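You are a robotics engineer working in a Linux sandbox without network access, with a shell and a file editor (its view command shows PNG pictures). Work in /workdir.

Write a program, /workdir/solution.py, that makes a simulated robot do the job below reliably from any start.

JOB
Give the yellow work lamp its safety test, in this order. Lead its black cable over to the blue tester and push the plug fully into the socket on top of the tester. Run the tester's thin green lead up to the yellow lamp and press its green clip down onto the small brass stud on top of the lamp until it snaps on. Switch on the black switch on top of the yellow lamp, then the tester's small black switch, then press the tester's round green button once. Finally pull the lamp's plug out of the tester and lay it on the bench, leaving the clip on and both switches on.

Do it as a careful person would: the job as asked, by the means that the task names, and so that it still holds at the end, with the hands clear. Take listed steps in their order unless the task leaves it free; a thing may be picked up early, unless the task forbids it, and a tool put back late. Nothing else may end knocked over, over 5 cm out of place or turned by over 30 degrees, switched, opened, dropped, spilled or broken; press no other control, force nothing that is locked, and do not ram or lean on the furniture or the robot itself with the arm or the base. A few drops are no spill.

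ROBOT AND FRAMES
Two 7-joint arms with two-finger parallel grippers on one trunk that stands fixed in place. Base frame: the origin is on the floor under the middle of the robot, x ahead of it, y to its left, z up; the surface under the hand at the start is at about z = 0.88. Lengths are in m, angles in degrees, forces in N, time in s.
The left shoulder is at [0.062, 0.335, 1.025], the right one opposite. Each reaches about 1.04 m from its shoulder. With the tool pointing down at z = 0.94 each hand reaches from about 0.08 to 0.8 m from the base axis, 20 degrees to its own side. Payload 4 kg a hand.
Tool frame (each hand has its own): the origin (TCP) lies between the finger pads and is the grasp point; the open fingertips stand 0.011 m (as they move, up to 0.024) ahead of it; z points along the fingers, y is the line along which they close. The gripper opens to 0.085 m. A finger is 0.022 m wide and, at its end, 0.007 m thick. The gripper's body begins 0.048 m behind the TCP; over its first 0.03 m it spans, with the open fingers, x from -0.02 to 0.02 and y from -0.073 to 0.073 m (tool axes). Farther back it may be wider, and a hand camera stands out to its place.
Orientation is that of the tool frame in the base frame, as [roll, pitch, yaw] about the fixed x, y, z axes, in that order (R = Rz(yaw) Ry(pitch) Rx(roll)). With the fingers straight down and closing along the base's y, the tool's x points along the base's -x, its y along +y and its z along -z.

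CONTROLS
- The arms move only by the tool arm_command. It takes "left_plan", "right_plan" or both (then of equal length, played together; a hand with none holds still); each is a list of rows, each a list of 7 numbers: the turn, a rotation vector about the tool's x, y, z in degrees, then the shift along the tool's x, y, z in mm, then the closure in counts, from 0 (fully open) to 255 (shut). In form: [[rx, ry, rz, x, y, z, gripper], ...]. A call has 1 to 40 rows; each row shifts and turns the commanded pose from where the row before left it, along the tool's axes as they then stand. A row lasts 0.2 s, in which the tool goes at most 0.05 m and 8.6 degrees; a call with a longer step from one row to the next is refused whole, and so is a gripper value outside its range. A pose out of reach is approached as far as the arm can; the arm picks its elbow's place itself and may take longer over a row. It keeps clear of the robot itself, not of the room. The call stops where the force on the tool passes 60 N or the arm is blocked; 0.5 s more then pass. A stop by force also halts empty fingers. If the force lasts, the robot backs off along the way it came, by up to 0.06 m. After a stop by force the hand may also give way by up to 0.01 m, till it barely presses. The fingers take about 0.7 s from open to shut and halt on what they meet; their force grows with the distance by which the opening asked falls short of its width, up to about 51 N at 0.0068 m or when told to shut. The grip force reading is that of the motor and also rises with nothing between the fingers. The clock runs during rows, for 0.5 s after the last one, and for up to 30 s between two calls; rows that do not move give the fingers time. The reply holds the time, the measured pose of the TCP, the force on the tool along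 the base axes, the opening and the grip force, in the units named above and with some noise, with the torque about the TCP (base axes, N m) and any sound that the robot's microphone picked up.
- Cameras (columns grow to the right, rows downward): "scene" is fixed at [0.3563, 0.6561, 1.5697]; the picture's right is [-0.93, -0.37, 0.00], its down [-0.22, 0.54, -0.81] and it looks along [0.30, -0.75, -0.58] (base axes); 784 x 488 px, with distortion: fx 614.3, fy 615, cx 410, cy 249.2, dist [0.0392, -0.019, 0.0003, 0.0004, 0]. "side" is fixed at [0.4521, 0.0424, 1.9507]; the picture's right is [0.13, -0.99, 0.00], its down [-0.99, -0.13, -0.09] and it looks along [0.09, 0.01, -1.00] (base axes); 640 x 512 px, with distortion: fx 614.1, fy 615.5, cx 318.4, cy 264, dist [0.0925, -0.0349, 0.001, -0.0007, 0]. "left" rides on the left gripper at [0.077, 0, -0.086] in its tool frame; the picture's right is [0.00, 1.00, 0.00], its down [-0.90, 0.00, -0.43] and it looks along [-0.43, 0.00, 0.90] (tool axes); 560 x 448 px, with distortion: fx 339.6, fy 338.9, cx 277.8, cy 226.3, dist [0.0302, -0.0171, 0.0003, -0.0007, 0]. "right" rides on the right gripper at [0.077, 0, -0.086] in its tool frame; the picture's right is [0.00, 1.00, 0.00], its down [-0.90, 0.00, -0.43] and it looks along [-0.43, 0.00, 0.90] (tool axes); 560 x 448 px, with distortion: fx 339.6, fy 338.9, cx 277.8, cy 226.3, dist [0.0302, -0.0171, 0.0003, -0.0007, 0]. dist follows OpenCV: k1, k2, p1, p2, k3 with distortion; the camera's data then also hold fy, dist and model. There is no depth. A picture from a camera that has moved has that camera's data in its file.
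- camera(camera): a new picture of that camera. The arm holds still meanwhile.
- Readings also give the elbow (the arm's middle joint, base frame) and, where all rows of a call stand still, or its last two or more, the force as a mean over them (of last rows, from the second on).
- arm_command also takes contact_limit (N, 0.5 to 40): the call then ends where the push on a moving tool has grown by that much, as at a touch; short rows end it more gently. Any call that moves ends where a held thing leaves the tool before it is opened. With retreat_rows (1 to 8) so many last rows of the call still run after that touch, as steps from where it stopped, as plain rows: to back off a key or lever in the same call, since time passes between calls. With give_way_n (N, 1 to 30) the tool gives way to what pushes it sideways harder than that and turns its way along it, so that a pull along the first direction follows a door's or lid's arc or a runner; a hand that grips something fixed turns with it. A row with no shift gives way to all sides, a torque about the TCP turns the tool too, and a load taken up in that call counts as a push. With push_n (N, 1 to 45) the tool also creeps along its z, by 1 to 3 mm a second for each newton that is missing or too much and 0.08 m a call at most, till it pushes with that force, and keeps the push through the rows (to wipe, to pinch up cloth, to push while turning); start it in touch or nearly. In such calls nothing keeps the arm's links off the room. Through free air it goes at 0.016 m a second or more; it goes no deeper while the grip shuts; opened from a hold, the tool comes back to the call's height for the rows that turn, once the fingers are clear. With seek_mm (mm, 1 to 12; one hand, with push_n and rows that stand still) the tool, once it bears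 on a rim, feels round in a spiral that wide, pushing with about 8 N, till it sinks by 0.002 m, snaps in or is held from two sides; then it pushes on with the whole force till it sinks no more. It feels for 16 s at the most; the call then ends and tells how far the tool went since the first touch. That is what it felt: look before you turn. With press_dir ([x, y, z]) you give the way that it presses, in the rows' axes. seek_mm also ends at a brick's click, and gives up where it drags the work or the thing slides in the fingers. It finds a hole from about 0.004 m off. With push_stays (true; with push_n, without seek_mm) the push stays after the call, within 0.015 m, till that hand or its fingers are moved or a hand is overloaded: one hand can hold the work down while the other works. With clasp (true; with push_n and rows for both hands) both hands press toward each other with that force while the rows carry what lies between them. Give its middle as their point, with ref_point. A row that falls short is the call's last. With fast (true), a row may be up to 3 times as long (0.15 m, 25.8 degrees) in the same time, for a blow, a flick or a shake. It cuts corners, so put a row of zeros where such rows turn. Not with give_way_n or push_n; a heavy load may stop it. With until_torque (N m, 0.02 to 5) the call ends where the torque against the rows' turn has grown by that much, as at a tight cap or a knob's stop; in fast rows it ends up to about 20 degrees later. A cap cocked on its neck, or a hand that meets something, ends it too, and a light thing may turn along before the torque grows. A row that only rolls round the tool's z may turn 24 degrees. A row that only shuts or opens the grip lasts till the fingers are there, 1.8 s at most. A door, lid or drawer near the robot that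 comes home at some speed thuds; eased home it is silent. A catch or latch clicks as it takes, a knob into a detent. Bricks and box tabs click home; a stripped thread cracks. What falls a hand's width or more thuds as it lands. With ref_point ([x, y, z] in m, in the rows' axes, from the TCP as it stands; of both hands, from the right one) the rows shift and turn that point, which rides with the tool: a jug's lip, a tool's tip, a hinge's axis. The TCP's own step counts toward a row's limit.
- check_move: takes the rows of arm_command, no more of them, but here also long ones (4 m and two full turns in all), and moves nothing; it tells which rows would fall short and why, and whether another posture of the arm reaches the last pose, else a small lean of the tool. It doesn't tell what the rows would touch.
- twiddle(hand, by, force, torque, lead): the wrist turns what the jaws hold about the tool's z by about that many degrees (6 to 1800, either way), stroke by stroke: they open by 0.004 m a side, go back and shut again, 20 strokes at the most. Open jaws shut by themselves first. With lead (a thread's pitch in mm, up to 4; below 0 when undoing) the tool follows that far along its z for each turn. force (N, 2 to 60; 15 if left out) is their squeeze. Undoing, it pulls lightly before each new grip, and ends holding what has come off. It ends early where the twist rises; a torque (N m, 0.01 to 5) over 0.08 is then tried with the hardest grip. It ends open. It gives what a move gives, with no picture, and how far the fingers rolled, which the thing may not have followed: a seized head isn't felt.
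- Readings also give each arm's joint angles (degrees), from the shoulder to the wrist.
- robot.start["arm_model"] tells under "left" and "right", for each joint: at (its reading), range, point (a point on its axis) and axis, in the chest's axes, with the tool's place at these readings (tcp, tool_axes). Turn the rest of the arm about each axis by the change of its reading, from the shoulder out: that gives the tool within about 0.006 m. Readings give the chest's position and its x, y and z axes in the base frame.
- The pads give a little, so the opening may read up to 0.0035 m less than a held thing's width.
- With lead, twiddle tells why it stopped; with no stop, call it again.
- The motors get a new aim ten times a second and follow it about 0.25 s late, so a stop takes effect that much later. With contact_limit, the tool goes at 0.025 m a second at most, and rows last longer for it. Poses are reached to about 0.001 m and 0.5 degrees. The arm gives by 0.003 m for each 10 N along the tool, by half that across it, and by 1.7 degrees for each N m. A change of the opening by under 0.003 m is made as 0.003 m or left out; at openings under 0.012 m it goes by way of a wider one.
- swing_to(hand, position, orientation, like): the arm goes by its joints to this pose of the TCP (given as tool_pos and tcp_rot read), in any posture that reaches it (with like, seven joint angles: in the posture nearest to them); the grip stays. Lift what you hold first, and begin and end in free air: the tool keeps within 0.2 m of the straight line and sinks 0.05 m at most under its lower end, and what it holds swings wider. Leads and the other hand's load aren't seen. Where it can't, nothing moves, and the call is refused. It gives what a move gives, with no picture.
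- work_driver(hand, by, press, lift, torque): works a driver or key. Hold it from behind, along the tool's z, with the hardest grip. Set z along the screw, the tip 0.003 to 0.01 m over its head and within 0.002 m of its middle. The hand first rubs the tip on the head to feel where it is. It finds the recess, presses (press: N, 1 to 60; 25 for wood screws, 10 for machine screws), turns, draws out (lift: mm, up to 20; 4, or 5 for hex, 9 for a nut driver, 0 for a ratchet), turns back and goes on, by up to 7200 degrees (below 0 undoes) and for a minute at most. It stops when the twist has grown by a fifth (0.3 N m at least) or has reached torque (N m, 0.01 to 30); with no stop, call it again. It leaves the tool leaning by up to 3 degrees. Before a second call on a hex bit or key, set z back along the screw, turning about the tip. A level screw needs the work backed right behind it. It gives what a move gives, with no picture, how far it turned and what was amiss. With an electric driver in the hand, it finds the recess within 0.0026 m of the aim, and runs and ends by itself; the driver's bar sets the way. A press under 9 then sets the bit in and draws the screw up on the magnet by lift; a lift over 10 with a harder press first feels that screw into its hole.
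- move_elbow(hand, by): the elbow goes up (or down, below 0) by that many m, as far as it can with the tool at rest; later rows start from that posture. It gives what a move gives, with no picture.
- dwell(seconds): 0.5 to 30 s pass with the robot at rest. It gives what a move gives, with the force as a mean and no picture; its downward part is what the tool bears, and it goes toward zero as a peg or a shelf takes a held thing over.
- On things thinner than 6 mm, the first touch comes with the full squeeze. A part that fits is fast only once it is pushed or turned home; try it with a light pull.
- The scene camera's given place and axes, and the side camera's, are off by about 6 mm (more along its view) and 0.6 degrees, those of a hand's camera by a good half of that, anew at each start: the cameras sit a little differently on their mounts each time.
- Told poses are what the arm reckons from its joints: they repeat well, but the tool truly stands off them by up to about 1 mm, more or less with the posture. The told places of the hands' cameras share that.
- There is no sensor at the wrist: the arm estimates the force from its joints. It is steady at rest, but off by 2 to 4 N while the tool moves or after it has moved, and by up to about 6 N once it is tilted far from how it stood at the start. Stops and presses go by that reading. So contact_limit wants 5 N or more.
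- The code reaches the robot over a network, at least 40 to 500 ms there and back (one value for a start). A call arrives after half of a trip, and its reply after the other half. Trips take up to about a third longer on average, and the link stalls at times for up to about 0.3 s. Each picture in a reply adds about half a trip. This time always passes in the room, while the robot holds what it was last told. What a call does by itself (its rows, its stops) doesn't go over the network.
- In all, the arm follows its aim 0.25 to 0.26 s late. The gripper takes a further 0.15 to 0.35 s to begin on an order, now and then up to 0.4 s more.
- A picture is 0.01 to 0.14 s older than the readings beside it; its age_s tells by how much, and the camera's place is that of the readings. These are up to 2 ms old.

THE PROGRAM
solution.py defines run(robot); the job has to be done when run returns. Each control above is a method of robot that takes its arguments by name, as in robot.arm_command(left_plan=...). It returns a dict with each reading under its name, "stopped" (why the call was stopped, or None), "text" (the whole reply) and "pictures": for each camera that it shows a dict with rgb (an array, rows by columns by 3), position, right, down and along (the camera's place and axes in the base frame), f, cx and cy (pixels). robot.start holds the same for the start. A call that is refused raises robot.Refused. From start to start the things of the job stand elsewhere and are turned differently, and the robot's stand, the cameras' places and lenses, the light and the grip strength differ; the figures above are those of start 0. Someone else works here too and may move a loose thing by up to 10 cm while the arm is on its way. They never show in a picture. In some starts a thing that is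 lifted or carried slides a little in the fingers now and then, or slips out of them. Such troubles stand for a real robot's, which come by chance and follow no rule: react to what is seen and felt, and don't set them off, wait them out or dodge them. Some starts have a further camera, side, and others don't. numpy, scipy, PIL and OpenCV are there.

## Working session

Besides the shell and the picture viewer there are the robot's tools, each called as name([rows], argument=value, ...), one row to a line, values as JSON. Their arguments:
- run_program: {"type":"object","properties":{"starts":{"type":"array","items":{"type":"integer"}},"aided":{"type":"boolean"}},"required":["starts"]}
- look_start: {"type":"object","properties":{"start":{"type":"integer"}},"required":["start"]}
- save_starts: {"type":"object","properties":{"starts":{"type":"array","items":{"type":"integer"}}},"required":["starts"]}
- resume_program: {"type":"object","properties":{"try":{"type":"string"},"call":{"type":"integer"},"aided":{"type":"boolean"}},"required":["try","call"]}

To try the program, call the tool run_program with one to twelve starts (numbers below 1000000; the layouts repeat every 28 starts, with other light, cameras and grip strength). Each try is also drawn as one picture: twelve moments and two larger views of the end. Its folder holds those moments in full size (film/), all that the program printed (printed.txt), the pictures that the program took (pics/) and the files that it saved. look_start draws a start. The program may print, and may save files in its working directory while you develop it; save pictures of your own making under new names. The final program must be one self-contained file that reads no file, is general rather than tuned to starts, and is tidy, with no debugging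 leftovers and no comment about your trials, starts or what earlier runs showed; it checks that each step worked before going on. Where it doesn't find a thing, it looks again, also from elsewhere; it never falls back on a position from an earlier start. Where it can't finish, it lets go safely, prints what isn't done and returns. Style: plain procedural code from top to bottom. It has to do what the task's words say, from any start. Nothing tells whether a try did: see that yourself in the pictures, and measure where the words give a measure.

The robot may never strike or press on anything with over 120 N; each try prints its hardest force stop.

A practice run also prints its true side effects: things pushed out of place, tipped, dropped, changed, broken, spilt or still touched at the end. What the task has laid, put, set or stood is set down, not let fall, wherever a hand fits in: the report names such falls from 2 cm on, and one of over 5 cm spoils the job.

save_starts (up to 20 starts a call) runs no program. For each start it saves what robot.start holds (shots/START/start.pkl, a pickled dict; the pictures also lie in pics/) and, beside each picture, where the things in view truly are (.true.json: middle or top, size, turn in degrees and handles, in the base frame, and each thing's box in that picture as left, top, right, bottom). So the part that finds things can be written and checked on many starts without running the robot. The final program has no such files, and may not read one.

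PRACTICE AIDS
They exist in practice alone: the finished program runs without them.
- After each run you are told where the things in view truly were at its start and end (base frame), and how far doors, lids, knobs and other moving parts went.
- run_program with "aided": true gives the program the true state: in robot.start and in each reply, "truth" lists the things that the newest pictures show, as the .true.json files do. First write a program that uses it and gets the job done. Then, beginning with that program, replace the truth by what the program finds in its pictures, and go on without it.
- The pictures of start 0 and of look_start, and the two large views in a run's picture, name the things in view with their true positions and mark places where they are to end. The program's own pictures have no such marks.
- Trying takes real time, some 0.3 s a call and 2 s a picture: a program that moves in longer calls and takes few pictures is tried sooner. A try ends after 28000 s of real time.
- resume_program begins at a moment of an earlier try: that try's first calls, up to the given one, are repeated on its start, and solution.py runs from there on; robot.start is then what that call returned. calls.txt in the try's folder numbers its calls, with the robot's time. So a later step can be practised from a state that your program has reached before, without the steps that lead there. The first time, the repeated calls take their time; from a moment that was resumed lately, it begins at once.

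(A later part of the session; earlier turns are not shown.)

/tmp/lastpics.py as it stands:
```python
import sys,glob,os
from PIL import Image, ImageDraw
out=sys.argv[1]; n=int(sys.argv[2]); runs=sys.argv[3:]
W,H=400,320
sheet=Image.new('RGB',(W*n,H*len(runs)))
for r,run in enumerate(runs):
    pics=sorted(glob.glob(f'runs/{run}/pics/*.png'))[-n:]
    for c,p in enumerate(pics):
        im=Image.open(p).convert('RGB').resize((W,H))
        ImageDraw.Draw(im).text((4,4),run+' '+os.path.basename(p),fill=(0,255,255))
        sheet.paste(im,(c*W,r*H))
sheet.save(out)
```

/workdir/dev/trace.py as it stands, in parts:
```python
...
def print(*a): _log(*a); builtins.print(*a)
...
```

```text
truly, at the start (base frame, m): yellow task lamp plug middle [0.879, 0.124, 0.902], turned 178.0 degrees; test outlet on top of the appliance tester middle [0.65, -0.195, 0.958], turned 90.0 degrees; yellow task lamp middle [0.539, 0.28, 0.967], turned 72.0 degrees; yellow task lamp switch middle [0.544, 0.278, 1.06], turned to -0.0 degrees (shut 0.0, open 60.0); appliance tester power switch middle [0.615, -0.035, 0.95], turned to -0.0 degrees (shut 0.0, open 60.0); appliance tester test button middle [0.62, -0.09, 0.944], slid to -0.0 (shut 0.0, open 0.004); voltage pen switch middle [0.467, -0.333, 0.908], turned to -0.0 degrees (shut 0.0, open 60.0); voltage pen middle [0.457, -0.385, 0.891], turned 170.0 degrees; heat gun dial middle [0.555, -0.6, 1.095], turned to 0.0 degrees (shut 0.0, open 120.0); earth test lead middle [0.509, -0.034, 0.883]; electrician bench second drawer middle [0.576, -0.312, 0.762], slid to 0.0 (shut 0.0, open 0.34); white flex offcut middle [0.432, 0.025, 0.883]
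truly, at the end (base frame, m): yellow task lamp plug middle [0.85, -0.087, 0.902], turned 122.0 degrees; test outlet on top of the appliance tester middle [0.65, -0.195, 0.958], turned 90.0 degrees; yellow task lamp middle [0.549, 0.246, 0.967], turned 34.0 degrees; yellow task lamp switch middle [0.546, 0.251, 1.06], turned to 60.0 degrees (shut 0.0, open 60.0); appliance tester power switch middle [0.625, -0.035, 0.95], turned to 60.0 degrees (shut 0.0, open 60.0); appliance tester test button middle [0.62, -0.09, 0.944], slid to -0.0 (shut 0.0, open 0.004); green earth clip middle [0.582, 0.269, 1.071], turned -106.0 degrees; heat gun dial middle [0.555, -0.6, 1.095], turned to 0.0 degrees (shut 0.0, open 120.0); red task lamp switch middle [0.695, 0.43, 1.06], turned to -0.0 degrees (shut 0.0, open 60.0); voltage pen switch middle [0.467, -0.333, 0.908], turned to -0.0 degrees (shut 0.0, open 60.0); voltage pen middle [0.457, -0.385, 0.891], turned 170.0 degrees; red task lamp middle [0.7, 0.43, 0.967], turned -90.0 degrees; earth test lead middle [0.457, 0.125, 0.915]; ceiling rose middle [0.81, 0.41, 1.467], turned -89.0 degrees; ceiling rose middle [0.81, 0.31, 1.467], turned -89.0 degrees; cross screwdriver middle [0.803, -0.25, 1.465], turned -92.0 degrees
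truly, parts that move: yellow task lamp switch turns from 0 (shut) to 60 (open) degrees: -0 at the start, -0 to 60 on the way, 60 at the end; appliance tester power switch turns from 0 (shut) to 60 (open) degrees: -0 at the start, -0 to 60 on the way, 60 at the end; appliance tester test button slides from 0 (shut) to 4 (open) mm: -0 at the start, -0 to 2.1 on the way, -0 at the end; voltage pen switch turns from 0 (shut) to 60 (open) degrees: -0 at the start, -0 to -0 on the way, -0 at the end; heat gun dial turns from 0 (shut) to 120 (open) degrees: 0 at the start, 0 to 0 on the way, 0 at the end; electrician bench second drawer slides from 0 (shut) to 340 (open) mm: 0 at the start, 0 to 0 on the way, 0 at the end; red task lamp switch turns from 0 (shut) to 60 (open) degrees: -0 at the start, -0 to -0 on the way, -0 at the end; electrician bench first drawer slides from 0 (shut) to 340 (open) mm: 0 at the start, 0 to 0 on the way, 0 at the end
Done: find the tester and the lamp
Done: plug the lamp into the tester
Done: snap the clip onto the stud
Done: switch the lamp on
Done: switch the tester on
Done: press the test button
Done: unplug the lamp and lay the plug on the bench
Done: see that the clip and both switches are still on

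start 401: the program ran to its end; ended at 309 s after 149 calls; force stops 0; side effects: none; picture: runs/046_start401/film.png
truly, at the start (base frame, m): yellow task lamp plug middle [0.708, 0.065, 0.9], turned 81.0 degrees; test outlet on top of the appliance tester middle [0.65, -0.195, 0.958], turned 90.0 degrees; yellow task lamp middle [0.503, 0.35, 0.967], turned 1.0 degrees; yellow task lamp switch middle [0.503, 0.345, 1.06], turned to -0.0 degrees (shut 0.0, open 60.0); appliance tester power switch middle [0.615, -0.035, 0.95], turned to -0.0 degrees (shut 0.0, open 60.0); appliance tester test button middle [0.62, -0.09, 0.944], slid to -0.0 (shut 0.0, open 0.004); voltage pen switch middle [0.467, -0.333, 0.908], turned to -0.0 degrees (shut 0.0, open 60.0); voltage pen middle [0.457, -0.385, 0.891], turned 170.0 degrees; heat gun dial middle [0.555, -0.6, 1.095], turned to 0.0 degrees (shut 0.0, open 120.0); earth test lead middle [0.509, -0.034, 0.883]; electrician bench second drawer middle [0.576, -0.312, 0.762], slid to 0.0 (shut 0.0, open 0.34); white flex offcut middle [0.432, 0.025, 0.883]
truly, at the end (base frame, m): yellow task lamp plug middle [0.856, -0.081, 0.9], turned 119.0 degrees; test outlet on top of the appliance tester middle [0.65, -0.195, 0.958], turned 90.0 degrees; yellow task lamp middle [0.512, 0.317, 0.967], turned -23.0 degrees; yellow task lamp switch middle [0.514, 0.322, 1.06], turned to 60.0 degrees (shut 0.0, open 60.0); appliance tester power switch middle [0.625, -0.035, 0.95], turned to 60.0 degrees (shut 0.0, open 60.0); appliance tester test button middle [0.62, -0.09, 0.944], slid to -0.0 (shut 0.0, open 0.004); green earth clip middle [0.549, 0.301, 1.071], turned -32.0 degrees; heat gun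 dial middle [0.555, -0.6, 1.095], turned to 0.0 degrees (shut 0.0, open 120.0); red task lamp switch middle [0.695, 0.43, 1.06], turned to -0.0 degrees (shut 0.0, open 60.0); voltage pen switch middle [0.467, -0.333, 0.908], turned to -0.0 degrees (shut 0.0, open 60.0); voltage pen middle [0.457, -0.385, 0.891], turned 170.0 degrees; red task lamp middle [0.7, 0.43, 0.967], turned -90.0 degrees; earth test lead middle [0.446, 0.146, 0.904]; ceiling rose middle [0.81, 0.31, 1.467], turned -89.0 degrees
truly, parts that move: yellow task lamp switch turns from 0 (shut) to 60 (open) degrees: -0 at the start, -0 to 60 on the way, 60 at the end; appliance tester power switch turns from 0 (shut) to 60 (open) degrees: -0 at the start, -0 to 60 on the way, 60 at the end; appliance tester test button slides from 0 (shut) to 4 (open) mm: -0 at the start, -0 to 3.3 on the way, -0 at the end; voltage pen switch turns from 0 (shut) to 60 (open) degrees: -0 at the start, -0 to -0 on the way, -0 at the end; heat gun dial turns from 0 (shut) to 120 (open) degrees: 0 at the start, 0 to 0 on the way, 0 at the end; electrician bench second drawer slides from 0 (shut) to 340 (open) mm: 0 at the start, 0 to 0 on the way, 0 at the end; red task lamp switch turns from 0 (shut) to 60 (open) degrees: -0 at the start, -0 to -0 on the way, -0 at the end; electrician bench first drawer slides from 0 (shut) to 340 (open) mm: 0 at the start, 0 to 0 on the way, 0 at the end
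Done: find the tester and the lamp
Done: plug the lamp into the tester
Done: snap the clip onto the stud
Done: switch the lamp on
Done: switch the tester on
Done: press the test button
Done: unplug the lamp and lay the plug on the bench
Done: see that the clip and both switches are still on

start 404: the program ran to its end; ended at 395 s after 182 calls; force stops 0; side effects: none; picture: runs/046_start404/film.png
truly, at the start (base frame, m): yellow task lamp plug middle [0.788, 0.187, 0.902], turned 7.0 degrees; test outlet on top of the appliance tester middle [0.55, -0.145, 0.958], turned 90.0 degrees; yellow task lamp middle [0.628, 0.284, 0.967], turned 110.0 degrees; yellow task lamp switch middle [0.632, 0.286, 1.06], turned to -0.0 degrees (shut 0.0, open 60.0); appliance tester power switch middle [0.515, 0.015, 0.95], turned to -0.0 degrees (shut 0.0, open 60.0); appliance tester test button middle [0.52, -0.04, 0.944], slid to -0.0 (shut 0.0, open 0.004); voltage pen switch middle [0.367, -0.283, 0.908], turned to -0.0 degrees (shut 0.0, open 60.0); heat gun dial middle [0.455, -0.55, 1.095], turned to 0.0 degrees (shut 0.0, open 120.0); voltage pen middle [0.357, -0.335, 0.891], turned 170.0 degrees; heat gun lead middle [0.712, -0.478, 1.041]; electrician bench second drawer middle [0.476, -0.262, 0.762], slid to 0.0 (shut 0.0, open 0.34); green earth clip middle [0.47, 0.17, 0.897], turned -90.0 degrees; white flex offcut middle [0.332, 0.075, 0.883]; earth test lead middle [0.409, 0.016, 0.883]; ceiling rose middle [0.71, 0.26, 1.467], turned -88.0 degrees; red task lamp switch middle [0.595, 0.48, 1.06], turned to -0.0 degrees (shut 0.0, open 60.0)
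truly, at the end (base frame, m): yellow task lamp plug middle [0.752, -0.037, 0.902], turned -98.0 degrees; test outlet on top of the appliance tester middle [0.55, -0.145, 0.958], turned 90.0 degrees; yellow task lamp middle [0.628, 0.284, 0.967], turned 111.0 degrees; yellow task lamp switch middle [0.624, 0.282, 1.06], turned to 60.0 degrees (shut 0.0, open 60.0); appliance tester power switch middle [0.525, 0.015, 0.95], turned to 60.0 degrees (shut 0.0, open 60.0); appliance tester test button middle [0.52, -0.04, 0.944], slid to -0.0 (shut 0.0, open 0.004); heat gun dial middle [0.455, -0.55, 1.095], turned to 0.0 degrees (shut 0.0, open 120.0); green earth clip middle [0.614, 0.321, 1.071], turned -49.0 degrees; red task lamp switch middle [0.595, 0.48, 1.06], turned to -0.0 degrees (shut 0.0, open 60.0); ceiling rose middle [0.71, 0.36, 1.467], turned -89.0 degrees; ceiling rose middle [0.71, 0.46, 1.467], turned -89.0 degrees; ceiling rose middle [0.71, 0.26, 1.467], turned -88.0 degrees; red task lamp middle [0.6, 0.48, 0.967], turned -90.0 degrees; voltage pen switch middle [0.367, -0.283, 0.908], turned to -0.0 degrees (shut 0.0, open 60.0); cross screwdriver middle [0.703, -0.2, 1.465], turned -92.0 degrees; voltage pen middle [0.357, -0.335, 0.891], turned 170.0 degrees
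truly, parts that move: yellow task lamp switch turns from 0 (shut) to 60 (open) degrees: -0 at the start, -0 to 60 on the way, 60 at the end; appliance tester power switch turns from 0 (shut) to 60 (open) degrees: -0 at the start, -0 to 60 on the way, 60 at the end; appliance tester test button slides from 0 (shut) to 4 (open) mm: -0 at the start, -0 to 3.4 on the way, -0 at the end; voltage pen switch turns from 0 (shut) to 60 (open) degrees: -0 at the start, -0 to -0 on the way, -0 at the end; heat gun dial turns from 0 (shut) to 120 (open) degrees: 0 at the start, 0 to 0 on the way, 0 at the end; electrician bench second drawer slides from 0 (shut) to 340 (open) mm: 0 at the start, 0 to 0 on the way, 0 at the end; red task lamp switch turns from 0 (shut) to 60 (open) degrees: -0 at the start, -0 to -0 on the way, -0 at the end; electrician bench first drawer slides from 0 (shut) to 340 (open) mm: 0 at the start, 0 to 0 on the way, 0 at the end
Done: find the tester and the lamp
Done: plug the lamp into the tester
Done: snap the clip onto the stud
Done: switch the lamp on
Done: switch the tester on
Done: press the test button
Done: unplug the lamp and lay the plug on the bench
Done: see that the clip and both switches are still on

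start 408: the program ran to its end; ended at 582 s after 248 calls; force stops 0; side effects: none; picture: runs/046_start408/film.png
truly, at the start (base frame, m): yellow task lamp plug middle [0.748, 0.105, 0.902], turned 11.0 degrees; test outlet on top of the appliance tester middle [0.65, -0.195, 0.958], turned 90.0 degrees; yellow task lamp middle [0.867, 0.073, 0.967], turned 110.0 degrees; yellow task lamp switch middle [0.872, 0.075, 1.06], turned to -0.0 degrees (shut 0.0, open 60.0); appliance tester power switch middle [0.615, -0.035, 0.95], turned to -0.0 degrees (shut 0.0, open 60.0); appliance tester test button middle [0.62, -0.09, 0.944], slid to -0.0 (shut 0.0, open 0.004); voltage pen switch middle [0.467, -0.333, 0.908], turned to -0.0 degrees (shut 0.0, open 60.0); voltage pen middle [0.457, -0.385, 0.891], turned 170.0 degrees; heat gun dial middle [0.555, -0.6, 1.095], turned to 0.0 degrees (shut 0.0, open 120.0); earth test lead middle [0.509, -0.034, 0.883]; electrician bench second drawer middle [0.576, -0.312, 0.762], slid to 0.0 (shut 0.0, open 0.34); white flex offcut middle [0.432, 0.025, 0.883]
truly, at the end (base frame, m): yellow task lamp plug middle [0.812, 0.025, 0.897], turned 54.0 degrees; test outlet on top of the appliance tester middle [0.65, -0.195, 0.958], turned 90.0 degrees; yellow task lamp middle [0.868, 0.075, 0.967], turned 116.0 degrees; yellow task lamp switch middle [0.863, 0.073, 1.06], turned to 60.0 degrees (shut 0.0, open 60.0); appliance tester power switch middle [0.625, -0.035, 0.95], turned to 60.0 degrees (shut 0.0, open 60.0); appliance tester test button middle [0.62, -0.09, 0.944], slid to -0.0 (shut 0.0, open 0.004); heat gun dial middle [0.555, -0.6, 1.095], turned to 0.0 degrees (shut 0.0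, open 120.0); red task lamp switch middle [0.695, 0.43, 1.06], turned to -0.0 degrees (shut 0.0, open 60.0); voltage pen switch middle [0.467, -0.333, 0.908], turned to -0.0 degrees (shut 0.0, open 60.0); voltage pen middle [0.457, -0.385, 0.891], turned 170.0 degrees; red task lamp middle [0.7, 0.43, 0.967], turned -90.0 degrees; ceiling rose middle [0.81, 0.31, 1.467], turned -89.0 degrees; cross screwdriver middle [0.803, -0.25, 1.465], turned -92.0 degrees
truly, parts that move: yellow task lamp switch turns from 0 (shut) to 60 (open) degrees: -0 at the start, -0 to 60 on the way, 60 at the end; appliance tester power switch turns from 0 (shut) to 60 (open) degrees: -0 at the start, -0 to 60 on the way, 60 at the end; appliance tester test button slides from 0 (shut) to 4 (open) mm: -0 at the start, -0 to 3.3 on the way, -0 at the end; voltage pen switch turns from 0 (shut) to 60 (open) degrees: -0 at the start, -0 to -0 on the way, -0 at the end; heat gun dial turns from 0 (shut) to 120 (open) degrees: 0 at the start, 0 to 0 on the way, 0 at the end; electrician bench second drawer slides from 0 (shut) to 340 (open) mm: 0 at the start, 0 to 0 on the way, 0 at the end; red task lamp switch turns from 0 (shut) to 60 (open) degrees: -0 at the start, -0 to -0 on the way, -0 at the end; electrician bench first drawer slides from 0 (shut) to 340 (open) mm: 0 at the start, 0 to 0 on the way, 0 at the end
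Done: find the tester and the lamp
Done: plug the lamp into the tester
Done: snap the clip onto the stud
Done: switch the lamp on
Done: switch the tester on
Done: press the test button
Done: unplug the lamp and lay the plug on the bench
Done: see that the clip and both switches are still on

start 413: the program ran to its end; ended at 287 s after 139 calls; force stops 0; side effects: none; picture: runs/046_start413/film.png
truly, at the start (base frame, m): yellow task lamp plug middle [0.813, -0.071, 0.902], turned 161.0 degrees; test outlet on top of the appliance tester middle [0.55, -0.195, 0.958], turned 90.0 degrees; yellow task lamp middle [0.409, 0.338, 0.967], turned 9.0 degrees; yellow task lamp switch middle [0.41, 0.333, 1.06], turned to -0.0 degrees (shut 0.0, open 60.0); appliance tester power switch middle [0.515, -0.035, 0.95], turned to -0.0 degrees (shut 0.0, open 60.0); appliance tester test button middle [0.52, -0.09, 0.944], slid to -0.0 (shut 0.0, open 0.004); voltage pen switch middle [0.367, -0.333, 0.908], turned to -0.0 degrees (shut 0.0, open 60.0); voltage pen middle [0.357, -0.385, 0.891], turned 170.0 degrees; heat gun dial middle [0.455, -0.6, 1.095], turned to 0.0 degrees (shut 0.0, open 120.0); electrician bench second drawer middle [0.476, -0.312, 0.762], slid to 0.0 (shut 0.0, open 0.34); earth test lead middle [0.409, -0.034, 0.883]; heat gun lead middle [0.712, -0.528, 1.041]; green earth clip middle [0.47, 0.12, 0.897], turned -90.0 degrees; ceiling rose middle [0.71, 0.21, 1.467], turned -88.0 degrees; white flex offcut middle [0.332, 0.025, 0.883]; red task lamp switch middle [0.595, 0.43, 1.06], turned to -0.0 degrees (shut 0.0, open 60.0)
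truly, at the end (base frame, m): yellow task lamp plug middle [0.77, -0.177, 0.902], turned 134.0 degrees; test outlet on top of the appliance tester middle [0.55, -0.195, 0.958], turned 90.0 degrees; yellow task lamp middle [0.412, 0.265, 0.967], turned -44.0 degrees; yellow task lamp switch middle [0.416, 0.269, 1.06], turned to 60.0 degrees (shut 0.0, open 60.0); appliance tester power switch middle [0.525, -0.035, 0.95], turned to 60.0 degrees (shut 0.0, open 60.0); appliance tester test button middle [0.52, -0.09, 0.944], slid to -0.0 (shut 0.0, open 0.004); green earth clip middle [0.441, 0.237, 1.071], turned -8.0 degrees; red task lamp switch middle [0.595, 0.43, 1.06], turned to -0.0 degrees (shut 0.0, open 60.0); heat gun dial middle [0.455, -0.6, 1.095], turned to 0.0 degrees (shut 0.0, open 120.0); ceiling rose middle [0.71, 0.31, 1.467], turned -89.0 degrees; ceiling rose middle [0.71, 0.41, 1.467], turned -89.0 degrees; box of cable clips middle [0.697, -0.442, 1.472], turned -92.0 degrees; red task lamp middle [0.6, 0.43, 0.967], turned -90.0 degrees; cross screwdriver middle [0.703, -0.25, 1.465], turned -92.0 degrees; voltage pen switch middle [0.367, -0.333, 0.908], turned to -0.0 degrees (shut 0.0, open 60.0); ceiling rose middle [0.71, 0.21, 1.467], turned -88.0 degrees
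truly, parts that move: yellow task lamp switch turns from 0 (shut) to 60 (open) degrees: -0 at the start, -0 to 60 on the way, 60 at the end; appliance tester power switch turns from 0 (shut) to 60 (open) degrees: -0 at the start, -0 to 60 on the way, 60 at the end; appliance tester test button slides from 0 (shut) to 4 (open) mm: -0 at the start, -0 to 3.2 on the way, -0 at the end; voltage pen switch turns from 0 (shut) to 60 (open) degrees: -0 at the start, -0 to -0 on the way, -0 at the end; heat gun dial turns from 0 (shut) to 120 (open) degrees: 0 at the start, 0 to 0 on the way, 0 at the end; electrician bench second drawer slides from 0 (shut) to 340 (open) mm: 0 at the start, 0 to 0 on the way, 0 at the end; red task lamp switch turns from 0 (shut) to 60 (open) degrees: -0 at the start, -0 to -0 on the way, -0 at the end; electrician bench first drawer slides from 0 (shut) to 340 (open) mm: 0 at the start, 0 to 0 on the way, 0 at the end
Done: find the tester and the lamp
Done: plug the lamp into the tester
Done: snap the clip onto the stud
Done: switch the lamp on
Done: switch the tester on
Done: press the test button
Done: unplug the lamp and lay the plug on the bench
Done: see that the clip and both switches are still on

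start 415: the program ran to its end; ended at 279 s after 136 calls; force stops 0; side effects: none; picture: runs/046_start415/film.png
truly, at the start (base frame, m): yellow task lamp plug middle [0.782, -0.098, 0.902], turned -144.0 degrees; test outlet on top of the appliance tester middle [0.6, -0.195, 0.958], turned 90.0 degrees; yellow task lamp middle [0.477, 0.39, 0.967], turned 109.0 degrees; yellow task lamp switch middle [0.482, 0.392, 1.06], turned to -0.0 degrees (shut 0.0, open 60.0); appliance tester power switch middle [0.565, -0.035, 0.95], turned to -0.0 degrees (shut 0.0, open 60.0); appliance tester test button middle [0.57, -0.09, 0.944], slid to -0.0 (shut 0.0, open 0.004); voltage pen switch middle [0.417, -0.333, 0.908], turned to -0.0 degrees (shut 0.0, open 60.0); voltage pen middle [0.407, -0.385, 0.891], turned 170.0 degrees; earth test lead middle [0.459, -0.034, 0.883]; electrician bench second drawer middle [0.526, -0.312, 0.762], slid to 0.0 (shut 0.0, open 0.34); white flex offcut middle [0.382, 0.025, 0.883]; green earth clip middle [0.52, 0.12, 0.897], turned -90.0 degrees; yellow task lamp lead middle [0.523, 0.129, 0.89]; heat gun lead middle [0.762, -0.528, 1.041]
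truly, at the end (base frame, m): yellow task lamp plug middle [0.748, -0.053, 0.902], turned -104.0 degrees; test outlet on top of the appliance tester middle [0.6, -0.195, 0.958], turned 90.0 degrees; yellow task lamp middle [0.477, 0.389, 0.967], turned 109.0 degrees; yellow task lamp switch middle [0.472, 0.388, 1.06], turned to 60.0 degrees (shut 0.0, open 60.0); appliance tester power switch middle [0.575, -0.035, 0.95], turned to 60.0 degrees (shut 0.0, open 60.0); appliance tester test button middle [0.57, -0.09, 0.944], slid to -0.0 (shut 0.0, open 0.004); green earth clip middle [0.464, 0.427, 1.071], turned -51.0 degrees; heat gun dial middle [0.505, -0.6, 1.095], turned to 0.0 degrees (shut 0.0, open 120.0); red task lamp switch middle [0.645, 0.43, 1.06], turned to -0.0 degrees (shut 0.0, open 60.0); voltage pen switch middle [0.417, -0.333, 0.908], turned to -0.0 degrees (shut 0.0, open 60.0); voltage pen middle [0.407, -0.385, 0.891], turned 170.0 degrees; red task lamp middle [0.65, 0.43, 0.967], turned -90.0 degrees; box of cable clips middle [0.747, -0.442, 1.472], turned -92.0 degrees; ceiling rose middle [0.76, 0.31, 1.467], turned -89.0 degrees; ceiling rose middle [0.76, 0.41, 1.467], turned -89.0 degrees; cross screwdriver middle [0.753, -0.25, 1.465], turned -92.0 degrees
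truly, parts that move: yellow task lamp switch turns from 0 (shut) to 60 (open) degrees: -0 at the start, -0 to 60 on the way, 60 at the end; appliance tester power switch turns from 0 (shut) to 60 (open) degrees: -0 at the start, -0 to 60 on the way, 60 at the end; appliance tester test button slides from 0 (shut) to 4 (open) mm: -0 at the start, -0 to 2.9 on the way, -0 at the end; voltage pen switch turns from 0 (shut) to 60 (open) degrees: -0 at the start, -0 to -0 on the way, -0 at the end; electrician bench second drawer slides from 0 (shut) to 340 (open) mm: 0 at the start, 0 to 0 on the way, 0 at the end; red task lamp switch turns from 0 (shut) to 60 (open) degrees: -0 at the start, -0 to -0 on the way, -0 at the end; electrician bench first drawer slides from 0 (shut) to 340 (open) mm: 0 at the start, 0 to 0 on the way, 0 at the end; heat gun dial turns from 0 (shut) to 120 (open) degrees: 0 at the start, 0 to 0 on the way, 0 at the end
Done: find the tester and the lamp
Done: plug the lamp into the tester
Done: snap the clip onto the stud
Done: switch the lamp on
Done: switch the tester on
Done: press the test button
Done: unplug the lamp and lay the plug on the bench
Done: see that the clip and both switches are still on

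start 416: the program ran to its end; ended at 295 s after 133 calls; force stops 0; side effects: none; picture: runs/046_start416/film.png
truly, at the start (base frame, m): yellow task lamp plug middle [0.875, -0.052, 0.902], turned -25.0 degrees; test outlet on top of the appliance tester middle [0.6, -0.195, 0.958], turned 90.0 degrees; yellow task lamp middle [0.665, 0.234, 0.967], turned 127.0 degrees; yellow task lamp switch middle [0.669, 0.237, 1.06], turned to -0.0 degrees (shut 0.0, open 60.0); appliance tester power switch middle [0.565, -0.035, 0.95], turned to -0.0 degrees (shut 0.0, open 60.0); appliance tester test button middle [0.57, -0.09, 0.944], slid to -0.0 (shut 0.0, open 0.004); voltage pen switch middle [0.417, -0.333, 0.908], turned to -0.0 degrees (shut 0.0, open 60.0); voltage pen middle [0.407, -0.385, 0.891], turned 170.0 degrees; heat gun dial middle [0.505, -0.6, 1.095], turned to 0.0 degrees (shut 0.0, open 120.0); earth test lead middle [0.459, -0.034, 0.883]; electrician bench second drawer middle [0.526, -0.312, 0.762], slid to 0.0 (shut 0.0, open 0.34); white flex offcut middle [0.382, 0.025, 0.883]; green earth clip middle [0.52, 0.12, 0.897], turned -90.0 degrees; heat gun lead middle [0.762, -0.528, 1.041]
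truly, at the end (base frame, m): yellow task lamp plug middle [0.75, -0.033, 0.9], turned 98.0 degrees; test outlet on top of the appliance tester middle [0.6, -0.195, 0.958], turned 90.0 degrees; yellow task lamp middle [0.665, 0.233, 0.967], turned 131.0 degrees; yellow task lamp switch middle [0.661, 0.23, 1.06], turned to 60.0 degrees (shut 0.0, open 60.0); appliance tester power switch middle [0.575, -0.035, 0.95], turned to 60.0 degrees (shut 0.0, open 60.0); appliance tester test button middle [0.57, -0.09, 0.944], slid to -0.0 (shut 0.0, open 0.004); heat gun dial middle [0.505, -0.6, 1.095], turned to 0.0 degrees (shut 0.0, open 120.0); green earth clip middle [0.639, 0.263, 1.071], turned -47.0 degrees; red task lamp switch middle [0.645, 0.43, 1.06], turned to -0.0 degrees (shut 0.0, open 60.0); voltage pen switch middle [0.417, -0.333, 0.908], turned to -0.0 degrees (shut 0.0, open 60.0); voltage pen middle [0.407, -0.385, 0.891], turned 170.0 degrees; red task lamp middle [0.65, 0.43, 0.967], turned -90.0 degrees; box of cable clips middle [0.747, -0.442, 1.472], turned -92.0 degrees; ceiling rose middle [0.76, 0.41, 1.467], turned -89.0 degrees; ceiling rose middle [0.76, 0.31, 1.467], turned -89.0 degrees; cross screwdriver middle [0.753, -0.25, 1.465], turned -92.0 degrees
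truly, parts that move: yellow task lamp switch turns from 0 (shut) to 60 (open) degrees: -0 at the start, -0 to 60 on the way, 60 at the end; appliance tester power switch turns from 0 (shut) to 60 (open) degrees: -0 at the start, -0 to 60 on the way, 60 at the end; appliance tester test button slides from 0 (shut) to 4 (open) mm: -0 at the start, -0 to 2.6 on the way, -0 at the end; voltage pen switch turns from 0 (shut) to 60 (open) degrees: -0 at the start, -0 to -0 on the way, -0 at the end; heat gun dial turns from 0 (shut) to 120 (open) degrees: 0 at the start, 0 to 0 on the way, 0 at the end; electrician bench second drawer slides from 0 (shut) to 340 (open) mm: 0 at the start, 0 to 0 on the way, 0 at the end; red task lamp switch turns from 0 (shut) to 60 (open) degrees: -0 at the start, -0 to -0 on the way, -0 at the end; electrician bench first drawer slides from 0 (shut) to 340 (open) mm: 0 at the start, 0 to 0 on the way, 0 at the end
Done: find the tester and the lamp
Done: plug the lamp into the tester
Done: snap the clip onto the stud
Done: switch the lamp on
Done: switch the tester on
Done: press the test button
Done: unplug the lamp and lay the plug on the bench
Done: see that the clip and both switches are still on

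start 418: the program ran to its end; ended at 334 s after 135 calls; force stops 0; side effects: none; picture: runs/046_start418/film.png
truly, at the start (base frame, m): yellow task lamp plug middle [0.735, 0.128, 0.902], turned -115.0 degrees; test outlet on top of the appliance tester middle [0.55, -0.245, 0.958], turned 90.0 degrees; yellow task lamp middle [0.529, 0.165, 0.967], turned -178.0 degrees; yellow task lamp switch middle [0.529, 0.17, 1.06], turned to -0.0 degrees (shut 0.0, open 60.0); appliance tester power switch middle [0.515, -0.085, 0.95], turned to -0.0 degrees (shut 0.0, open 60.0); appliance tester test button middle [0.52, -0.14, 0.944], slid to -0.0 (shut 0.0, open 0.004); voltage pen switch middle [0.367, -0.383, 0.908], turned to -0.0 degrees (shut 0.0, open 60.0); voltage pen middle [0.357, -0.435, 0.891], turned 170.0 degrees; heat gun dial middle [0.455, -0.65, 1.095], turned to 0.0 degrees (shut 0.0, open 120.0); earth test lead middle [0.409, -0.084, 0.883]; electrician bench second drawer middle [0.476, -0.362, 0.762], slid to 0.0 (shut 0.0, open 0.34); white flex offcut middle [0.332, -0.025, 0.883]; red task lamp switch middle [0.595, 0.38, 1.06], turned to -0.0 degrees (shut 0.0, open 60.0); ceiling rose middle [0.71, 0.16, 1.467], turned -88.0 degrees; green earth clip middle [0.47, 0.07, 0.897], turned -90.0 degrees; ceiling rose middle [0.71, 0.26, 1.467], turned -89.0 degrees
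truly, at the end (base frame, m): yellow task lamp plug middle [0.699, -0.076, 0.902], turned 152.0 degrees; test outlet on top of the appliance tester middle [0.55, -0.245, 0.958], turned 90.0 degrees; yellow task lamp middle [0.53, 0.166, 0.967], turned -177.0 degrees; yellow task lamp switch middle [0.53, 0.161, 1.06], turned to 60.0 degrees (shut 0.0, open 60.0); appliance tester power switch middle [0.525, -0.085, 0.95], turned to 60.0 degrees (shut 0.0, open 60.0); appliance tester test button middle [0.52, -0.14, 0.944], slid to -0.0 (shut 0.0, open 0.004); red task lamp switch middle [0.595, 0.38, 1.06], turned to -0.0 degrees (shut 0.0, open 60.0); green earth clip middle [0.49, 0.164, 1.071], turned -31.0 degrees; heat gun dial middle [0.455, -0.65, 1.095], turned to 0.0 degrees (shut 0.0, open 120.0); ceiling rose middle [0.71, 0.36, 1.467], turned -89.0 degrees; red task lamp middle [0.6, 0.38, 0.967], turned -90.0 degrees; ceiling rose middle [0.71, 0.26, 1.467], turned -89.0 degrees; voltage pen switch middle [0.367, -0.383, 0.908], turned to -0.0 degrees (shut 0.0, open 60.0); voltage pen middle [0.357, -0.435, 0.891], turned 170.0 degrees; ceiling rose middle [0.71, 0.16, 1.467], turned -88.0 degrees; heat gun lead middle [0.712, -0.578, 1.041]
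truly, parts that move: yellow task lamp switch turns from 0 (shut) to 60 (open) degrees: -0 at the start, -0 to 60 on the way, 60 at the end; appliance tester power switch turns from 0 (shut) to 60 (open) degrees: -0 at the start, -0 to 60 on the way, 60 at the end; appliance tester test button slides from 0 (shut) to 4 (open) mm: -0 at the start, -0 to 2.7 on the way, -0 at the end; voltage pen switch turns from 0 (shut) to 60 (open) degrees: -0 at the start, -0 to -0 on the way, -0 at the end; heat gun dial turns from 0 (shut) to 120 (open) degrees: 0 at the start, 0 to 0 on the way, 0 at the end; electrician bench second drawer slides from 0 (shut) to 340 (open) mm: 0 at the start, 0 to 0 on the way, 0 at the end; red task lamp switch turns from 0 (shut) to 60 (open) degrees: -0 at the start, -0 to -0 on the way, -0 at the end; electrician bench first drawer slides from 0 (shut) to 340 (open) mm: 0 at the start, 0 to 0 on the way, 0 at the end
Done: find the tester and the lamp
Done: plug the lamp into the tester
Done: snap the clip onto the stud
Done: switch the lamp on
Done: switch the tester on
Done: press the test button
Done: unplug the lamp and lay the plug on the bench
Done: see that the clip and both switches are still on

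start 419: the program ran to its end; ended at 300 s after 153 calls; force stops 0; side effects: none; picture: runs/046_start419/film.png
truly, at the start (base frame, m): yellow task lamp plug middle [0.865, 0.073, 0.902], turned 24.0 degrees; test outlet on top of the appliance tester middle [0.6, -0.195, 0.958], turned 90.0 degrees; yellow task lamp middle [0.498, 0.218, 0.967], turned 169.0 degrees; yellow task lamp switch middle [0.499, 0.223, 1.06], turned to -0.0 degrees (shut 0.0, open 60.0); appliance tester power switch middle [0.565, -0.035, 0.95], turned to -0.0 degrees (shut 0.0, open 60.0); appliance tester test button middle [0.57, -0.09, 0.944], slid to -0.0 (shut 0.0, open 0.004); voltage pen switch middle [0.417, -0.333, 0.908], turned to -0.0 degrees (shut 0.0, open 60.0); voltage pen middle [0.407, -0.385, 0.891], turned 170.0 degrees; earth test lead middle [0.459, -0.034, 0.883]; electrician bench second drawer middle [0.526, -0.312, 0.762], slid to 0.0 (shut 0.0, open 0.34); white flex offcut middle [0.382, 0.025, 0.883]; green earth clip middle [0.52, 0.12, 0.897], turned -90.0 degrees; heat gun lead middle [0.762, -0.528, 1.041]
truly, at the end (base frame, m): yellow task lamp plug middle [0.756, 0.024, 0.901], turned 71.0 degrees; test outlet on top of the appliance tester middle [0.6, -0.195, 0.958], turned 90.0 degrees; yellow task lamp middle [0.498, 0.217, 0.967], turned 169.0 degrees; yellow task lamp switch middle [0.497, 0.213, 1.06], turned to 60.0 degrees (shut 0.0, open 60.0); appliance tester power switch middle [0.575, -0.035, 0.95], turned to 60.0 degrees (shut 0.0, open 60.0); appliance tester test button middle [0.57, -0.09, 0.944], slid to -0.0 (shut 0.0, open 0.004); green earth clip middle [0.459, 0.225, 1.071], turned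 -9.0 degrees; heat gun dial middle [0.505, -0.6, 1.095], turned to 0.0 degrees (shut 0.0, open 120.0); red task lamp switch middle [0.645, 0.43, 1.06], turned to -0.0 degrees (shut 0.0, open 60.0); voltage pen switch middle [0.417, -0.333, 0.908], turned to -0.0 degrees (shut 0.0, open 60.0); voltage pen middle [0.407, -0.385, 0.891], turned 170.0 degrees; red task lamp middle [0.65, 0.43, 0.967], turned -90.0 degrees; cross screwdriver middle [0.753, -0.25, 1.465], turned -92.0 degrees; ceiling rose middle [0.76, 0.21, 1.467], turned -88.0 degrees; heat gun lead middle [0.762, -0.528, 1.041]
truly, parts that move: yellow task lamp switch turns from 0 (shut) to 60 (open) degrees: -0 at the start, -0 to 60 on the way, 60 at the end; appliance tester power switch turns from 0 (shut) to 60 (open) degrees: -0 at the start, -0 to 60 on the way, 60 at the end; appliance tester test button slides from 0 (shut) to 4 (open) mm: -0 at the start, -0 to 2.7 on the way, -0 at the end; voltage pen switch turns from 0 (shut) to 60 (open) degrees: -0 at the start, -0 to -0 on the way, -0 at the end; electrician bench second drawer slides from 0 (shut) to 340 (open) mm: 0 at the start, 0 to 0 on the way, 0 at the end; red task lamp switch turns from 0 (shut) to 60 (open) degrees: -0 at the start, -0 to -0 on the way, -0 at the end; electrician bench first drawer slides from 0 (shut) to 340 (open) mm: 0 at the start, 0 to 0 on the way, 0 at the end; heat gun dial turns from 0 (shut) to 120 (open) degrees: 0 at the start, 0 to 0 on the way, 0 at the end
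Done: find the tester and the lamp
Done: plug the lamp into the tester
Done: snap the clip onto the stud
Done: switch the lamp on
Done: switch the tester on
Done: press the test button
Done: unplug the lamp and lay the plug on the bench
Done: see that the clip and both switches are still on
```

```bash
cd /workdir; python3 /tmp/lastpics.py /tmp/a.png 4 046_start400 046_start408 046_start413; sed -n '/^def display/,/^def pull_plug/p' solution.py | head -70
```

```text
def display(hand):
    """What the tester's display shows, as a unit vector of grey values."""
    view, steps = take_picture(hand), np.linspace(-1, 1, 60)
    points = placed(known["tester"], DISPLAY + grid(0.016 * steps, 0.045 * steps, 0.0))
    grey = sample(cv2.GaussianBlur(view["rgb"][..., 1], (0, 0), 1.5), project(view, points)).ravel()
    return unit(grey - grey.mean())


def run_test():
    """Presses the button once and waits till the display changes again, at the test's end."""
    hand, touch = hover_over(placed(known["tester"], BUTTON), ("button", "tester"))
    if hand is None:
        return False
    ready = display(hand)
    for limit in (12, 25, 40):
        listen()
        move(hand, shifted(touch, 0.01 * UP), pace=0.015)
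        move(hand, shifted(touch, -0.02 * UP), pace=0.003, contact_limit=limit)
        move(hand, shifted(touch, 0.05 * UP), pace=0.02)
        running = display(hand)
        if heard("click") or running @ ready < 0.8:
            for _ in range(6):
                call("dwell", seconds=2)
                if display(hand) @ running < 0.8:
                    break
            return True
    return False


def pull_plug(hand):
```

View /tmp/a.png

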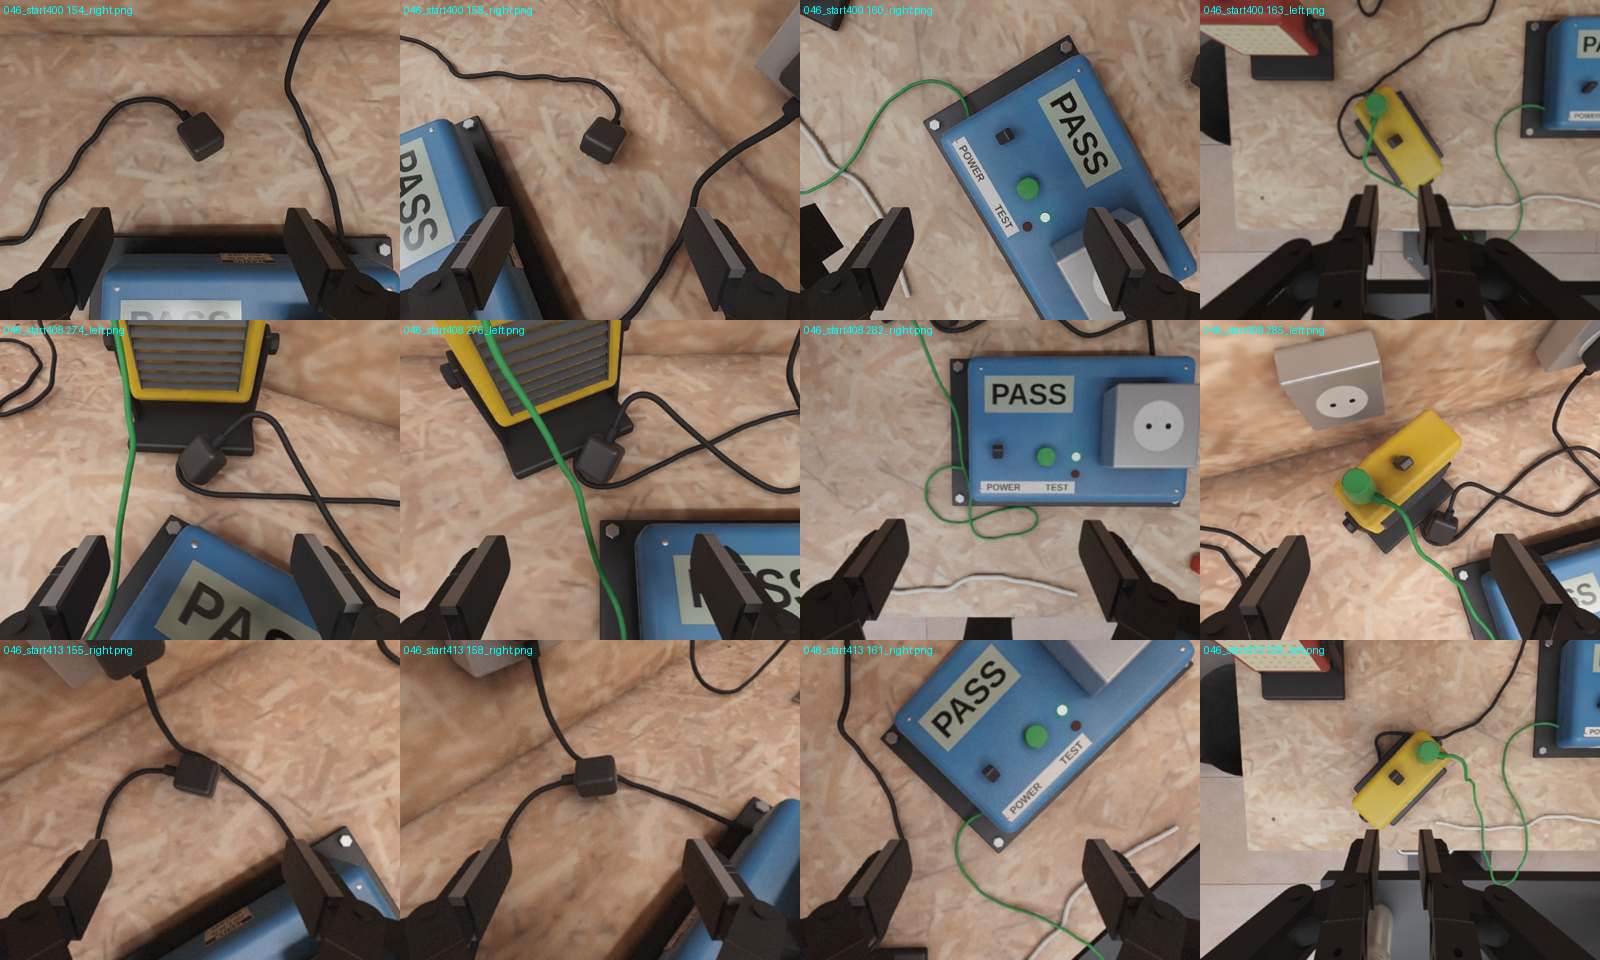

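View /workdir/runs/046_start413/film.png

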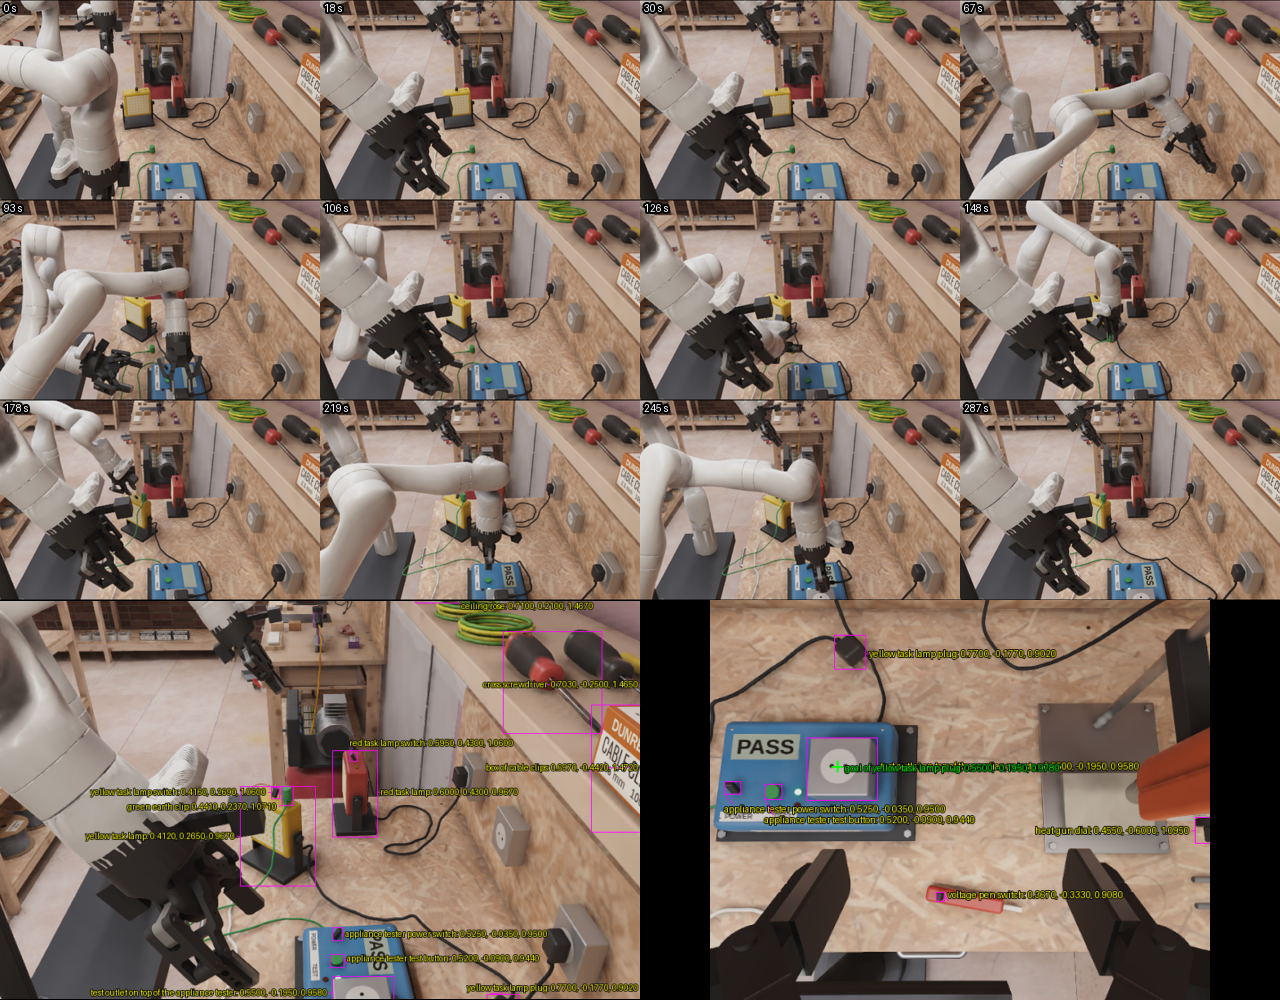

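View /workdir/runs/046_start408/film.png

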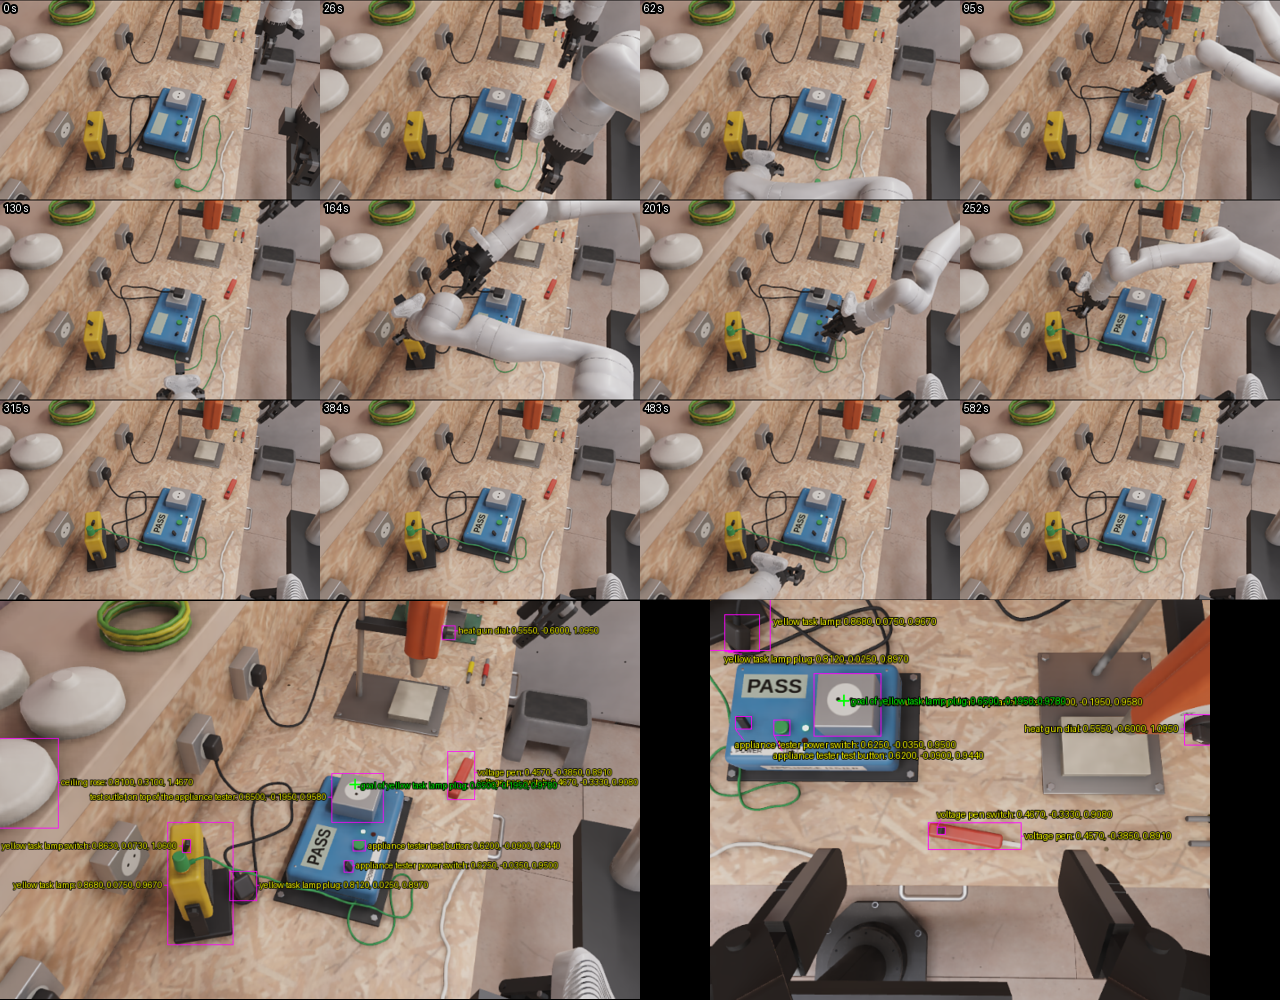

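```bash
cd /workdir; python3 - <<'E'
import glob,os,json
for d in sorted(glob.glob('runs/04[46]_*')):
    calls=[l.split() for l in open(d+'/calls.txt') if l[0].isdigit()]
    cams=[c for c in calls if c[3]=='camera']
    pics=[p for p in sorted(glob.glob(d+'/pics/*.png')) if not os.path.basename(p).startswith('000')]
    assert len(cams)==len(pics),(d,len(cams),len(pics))
    dwell=[float(c[1]) for c in calls if c[3]=='dwell']
    print(d[5:],len(calls),'calls; bench surveys at',[round(float(c[1])) for c,p in zip(cams,pics) if 'scene' in p],'test at',round(dwell[0]),'end',calls[-1][1])
E
```

```text
044_start364 155 calls; bench surveys at [19] test at 256 end 325.0
044_start366 156 calls; bench surveys at [17] test at 258 end 311.6
044_start368 174 calls; bench surveys at [19, 301] test at 228 end 337.7
044_start371 139 calls; bench surveys at [18] test at 212 end 279.1
044_start374 147 calls; bench surveys at [18] test at 211 end 279.3
044_start375 139 calls; bench surveys at [18] test at 212 end 272.8
044_start377 138 calls; bench surveys at [21] test at 208 end 268.1
044_start379 190 calls; bench surveys at [16, 87] test at 347 end 419.0
044_start381 139 calls; bench surveys at [18] test at 241 end 320.7
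044_start384 236 calls; bench surveys at [20, 211] test at 484 end 607.9
044_start386 133 calls; bench surveys at [19] test at 207 end 269.2
044_start411 243 calls; bench surveys at [19, 104, 489] test at 424 end 542.8
046_start393 166 calls; bench surveys at [17] test at 281 end 340.4
046_start395 142 calls; bench surveys at [18] test at 259 end 331.5
046_start397 131 calls; bench surveys at [18] test at 212 end 271.3
046_start400 135 calls; bench surveys at [17] test at 205 end 263.6
046_start401 149 calls; bench surveys at [18] test at 246 end 308.5
046_start404 181 calls; bench surveys at [19] test at 327 end 395.1
046_start408 248 calls; bench surveys at [18, 315, 384, 492] test at 226 end 581.8
046_start413 139 calls; bench surveys at [18] test at 219 end 286.5
046_start415 136 calls; bench surveys at [18] test at 216 end 278.6
046_start416 133 calls; bench surveys at [18] test at 233 end 295.1
046_start418 135 calls; bench surveys at [19] test at 260 end 334.2
046_start419 153 calls; bench surveys at [18] test at 236 end 299.5
```

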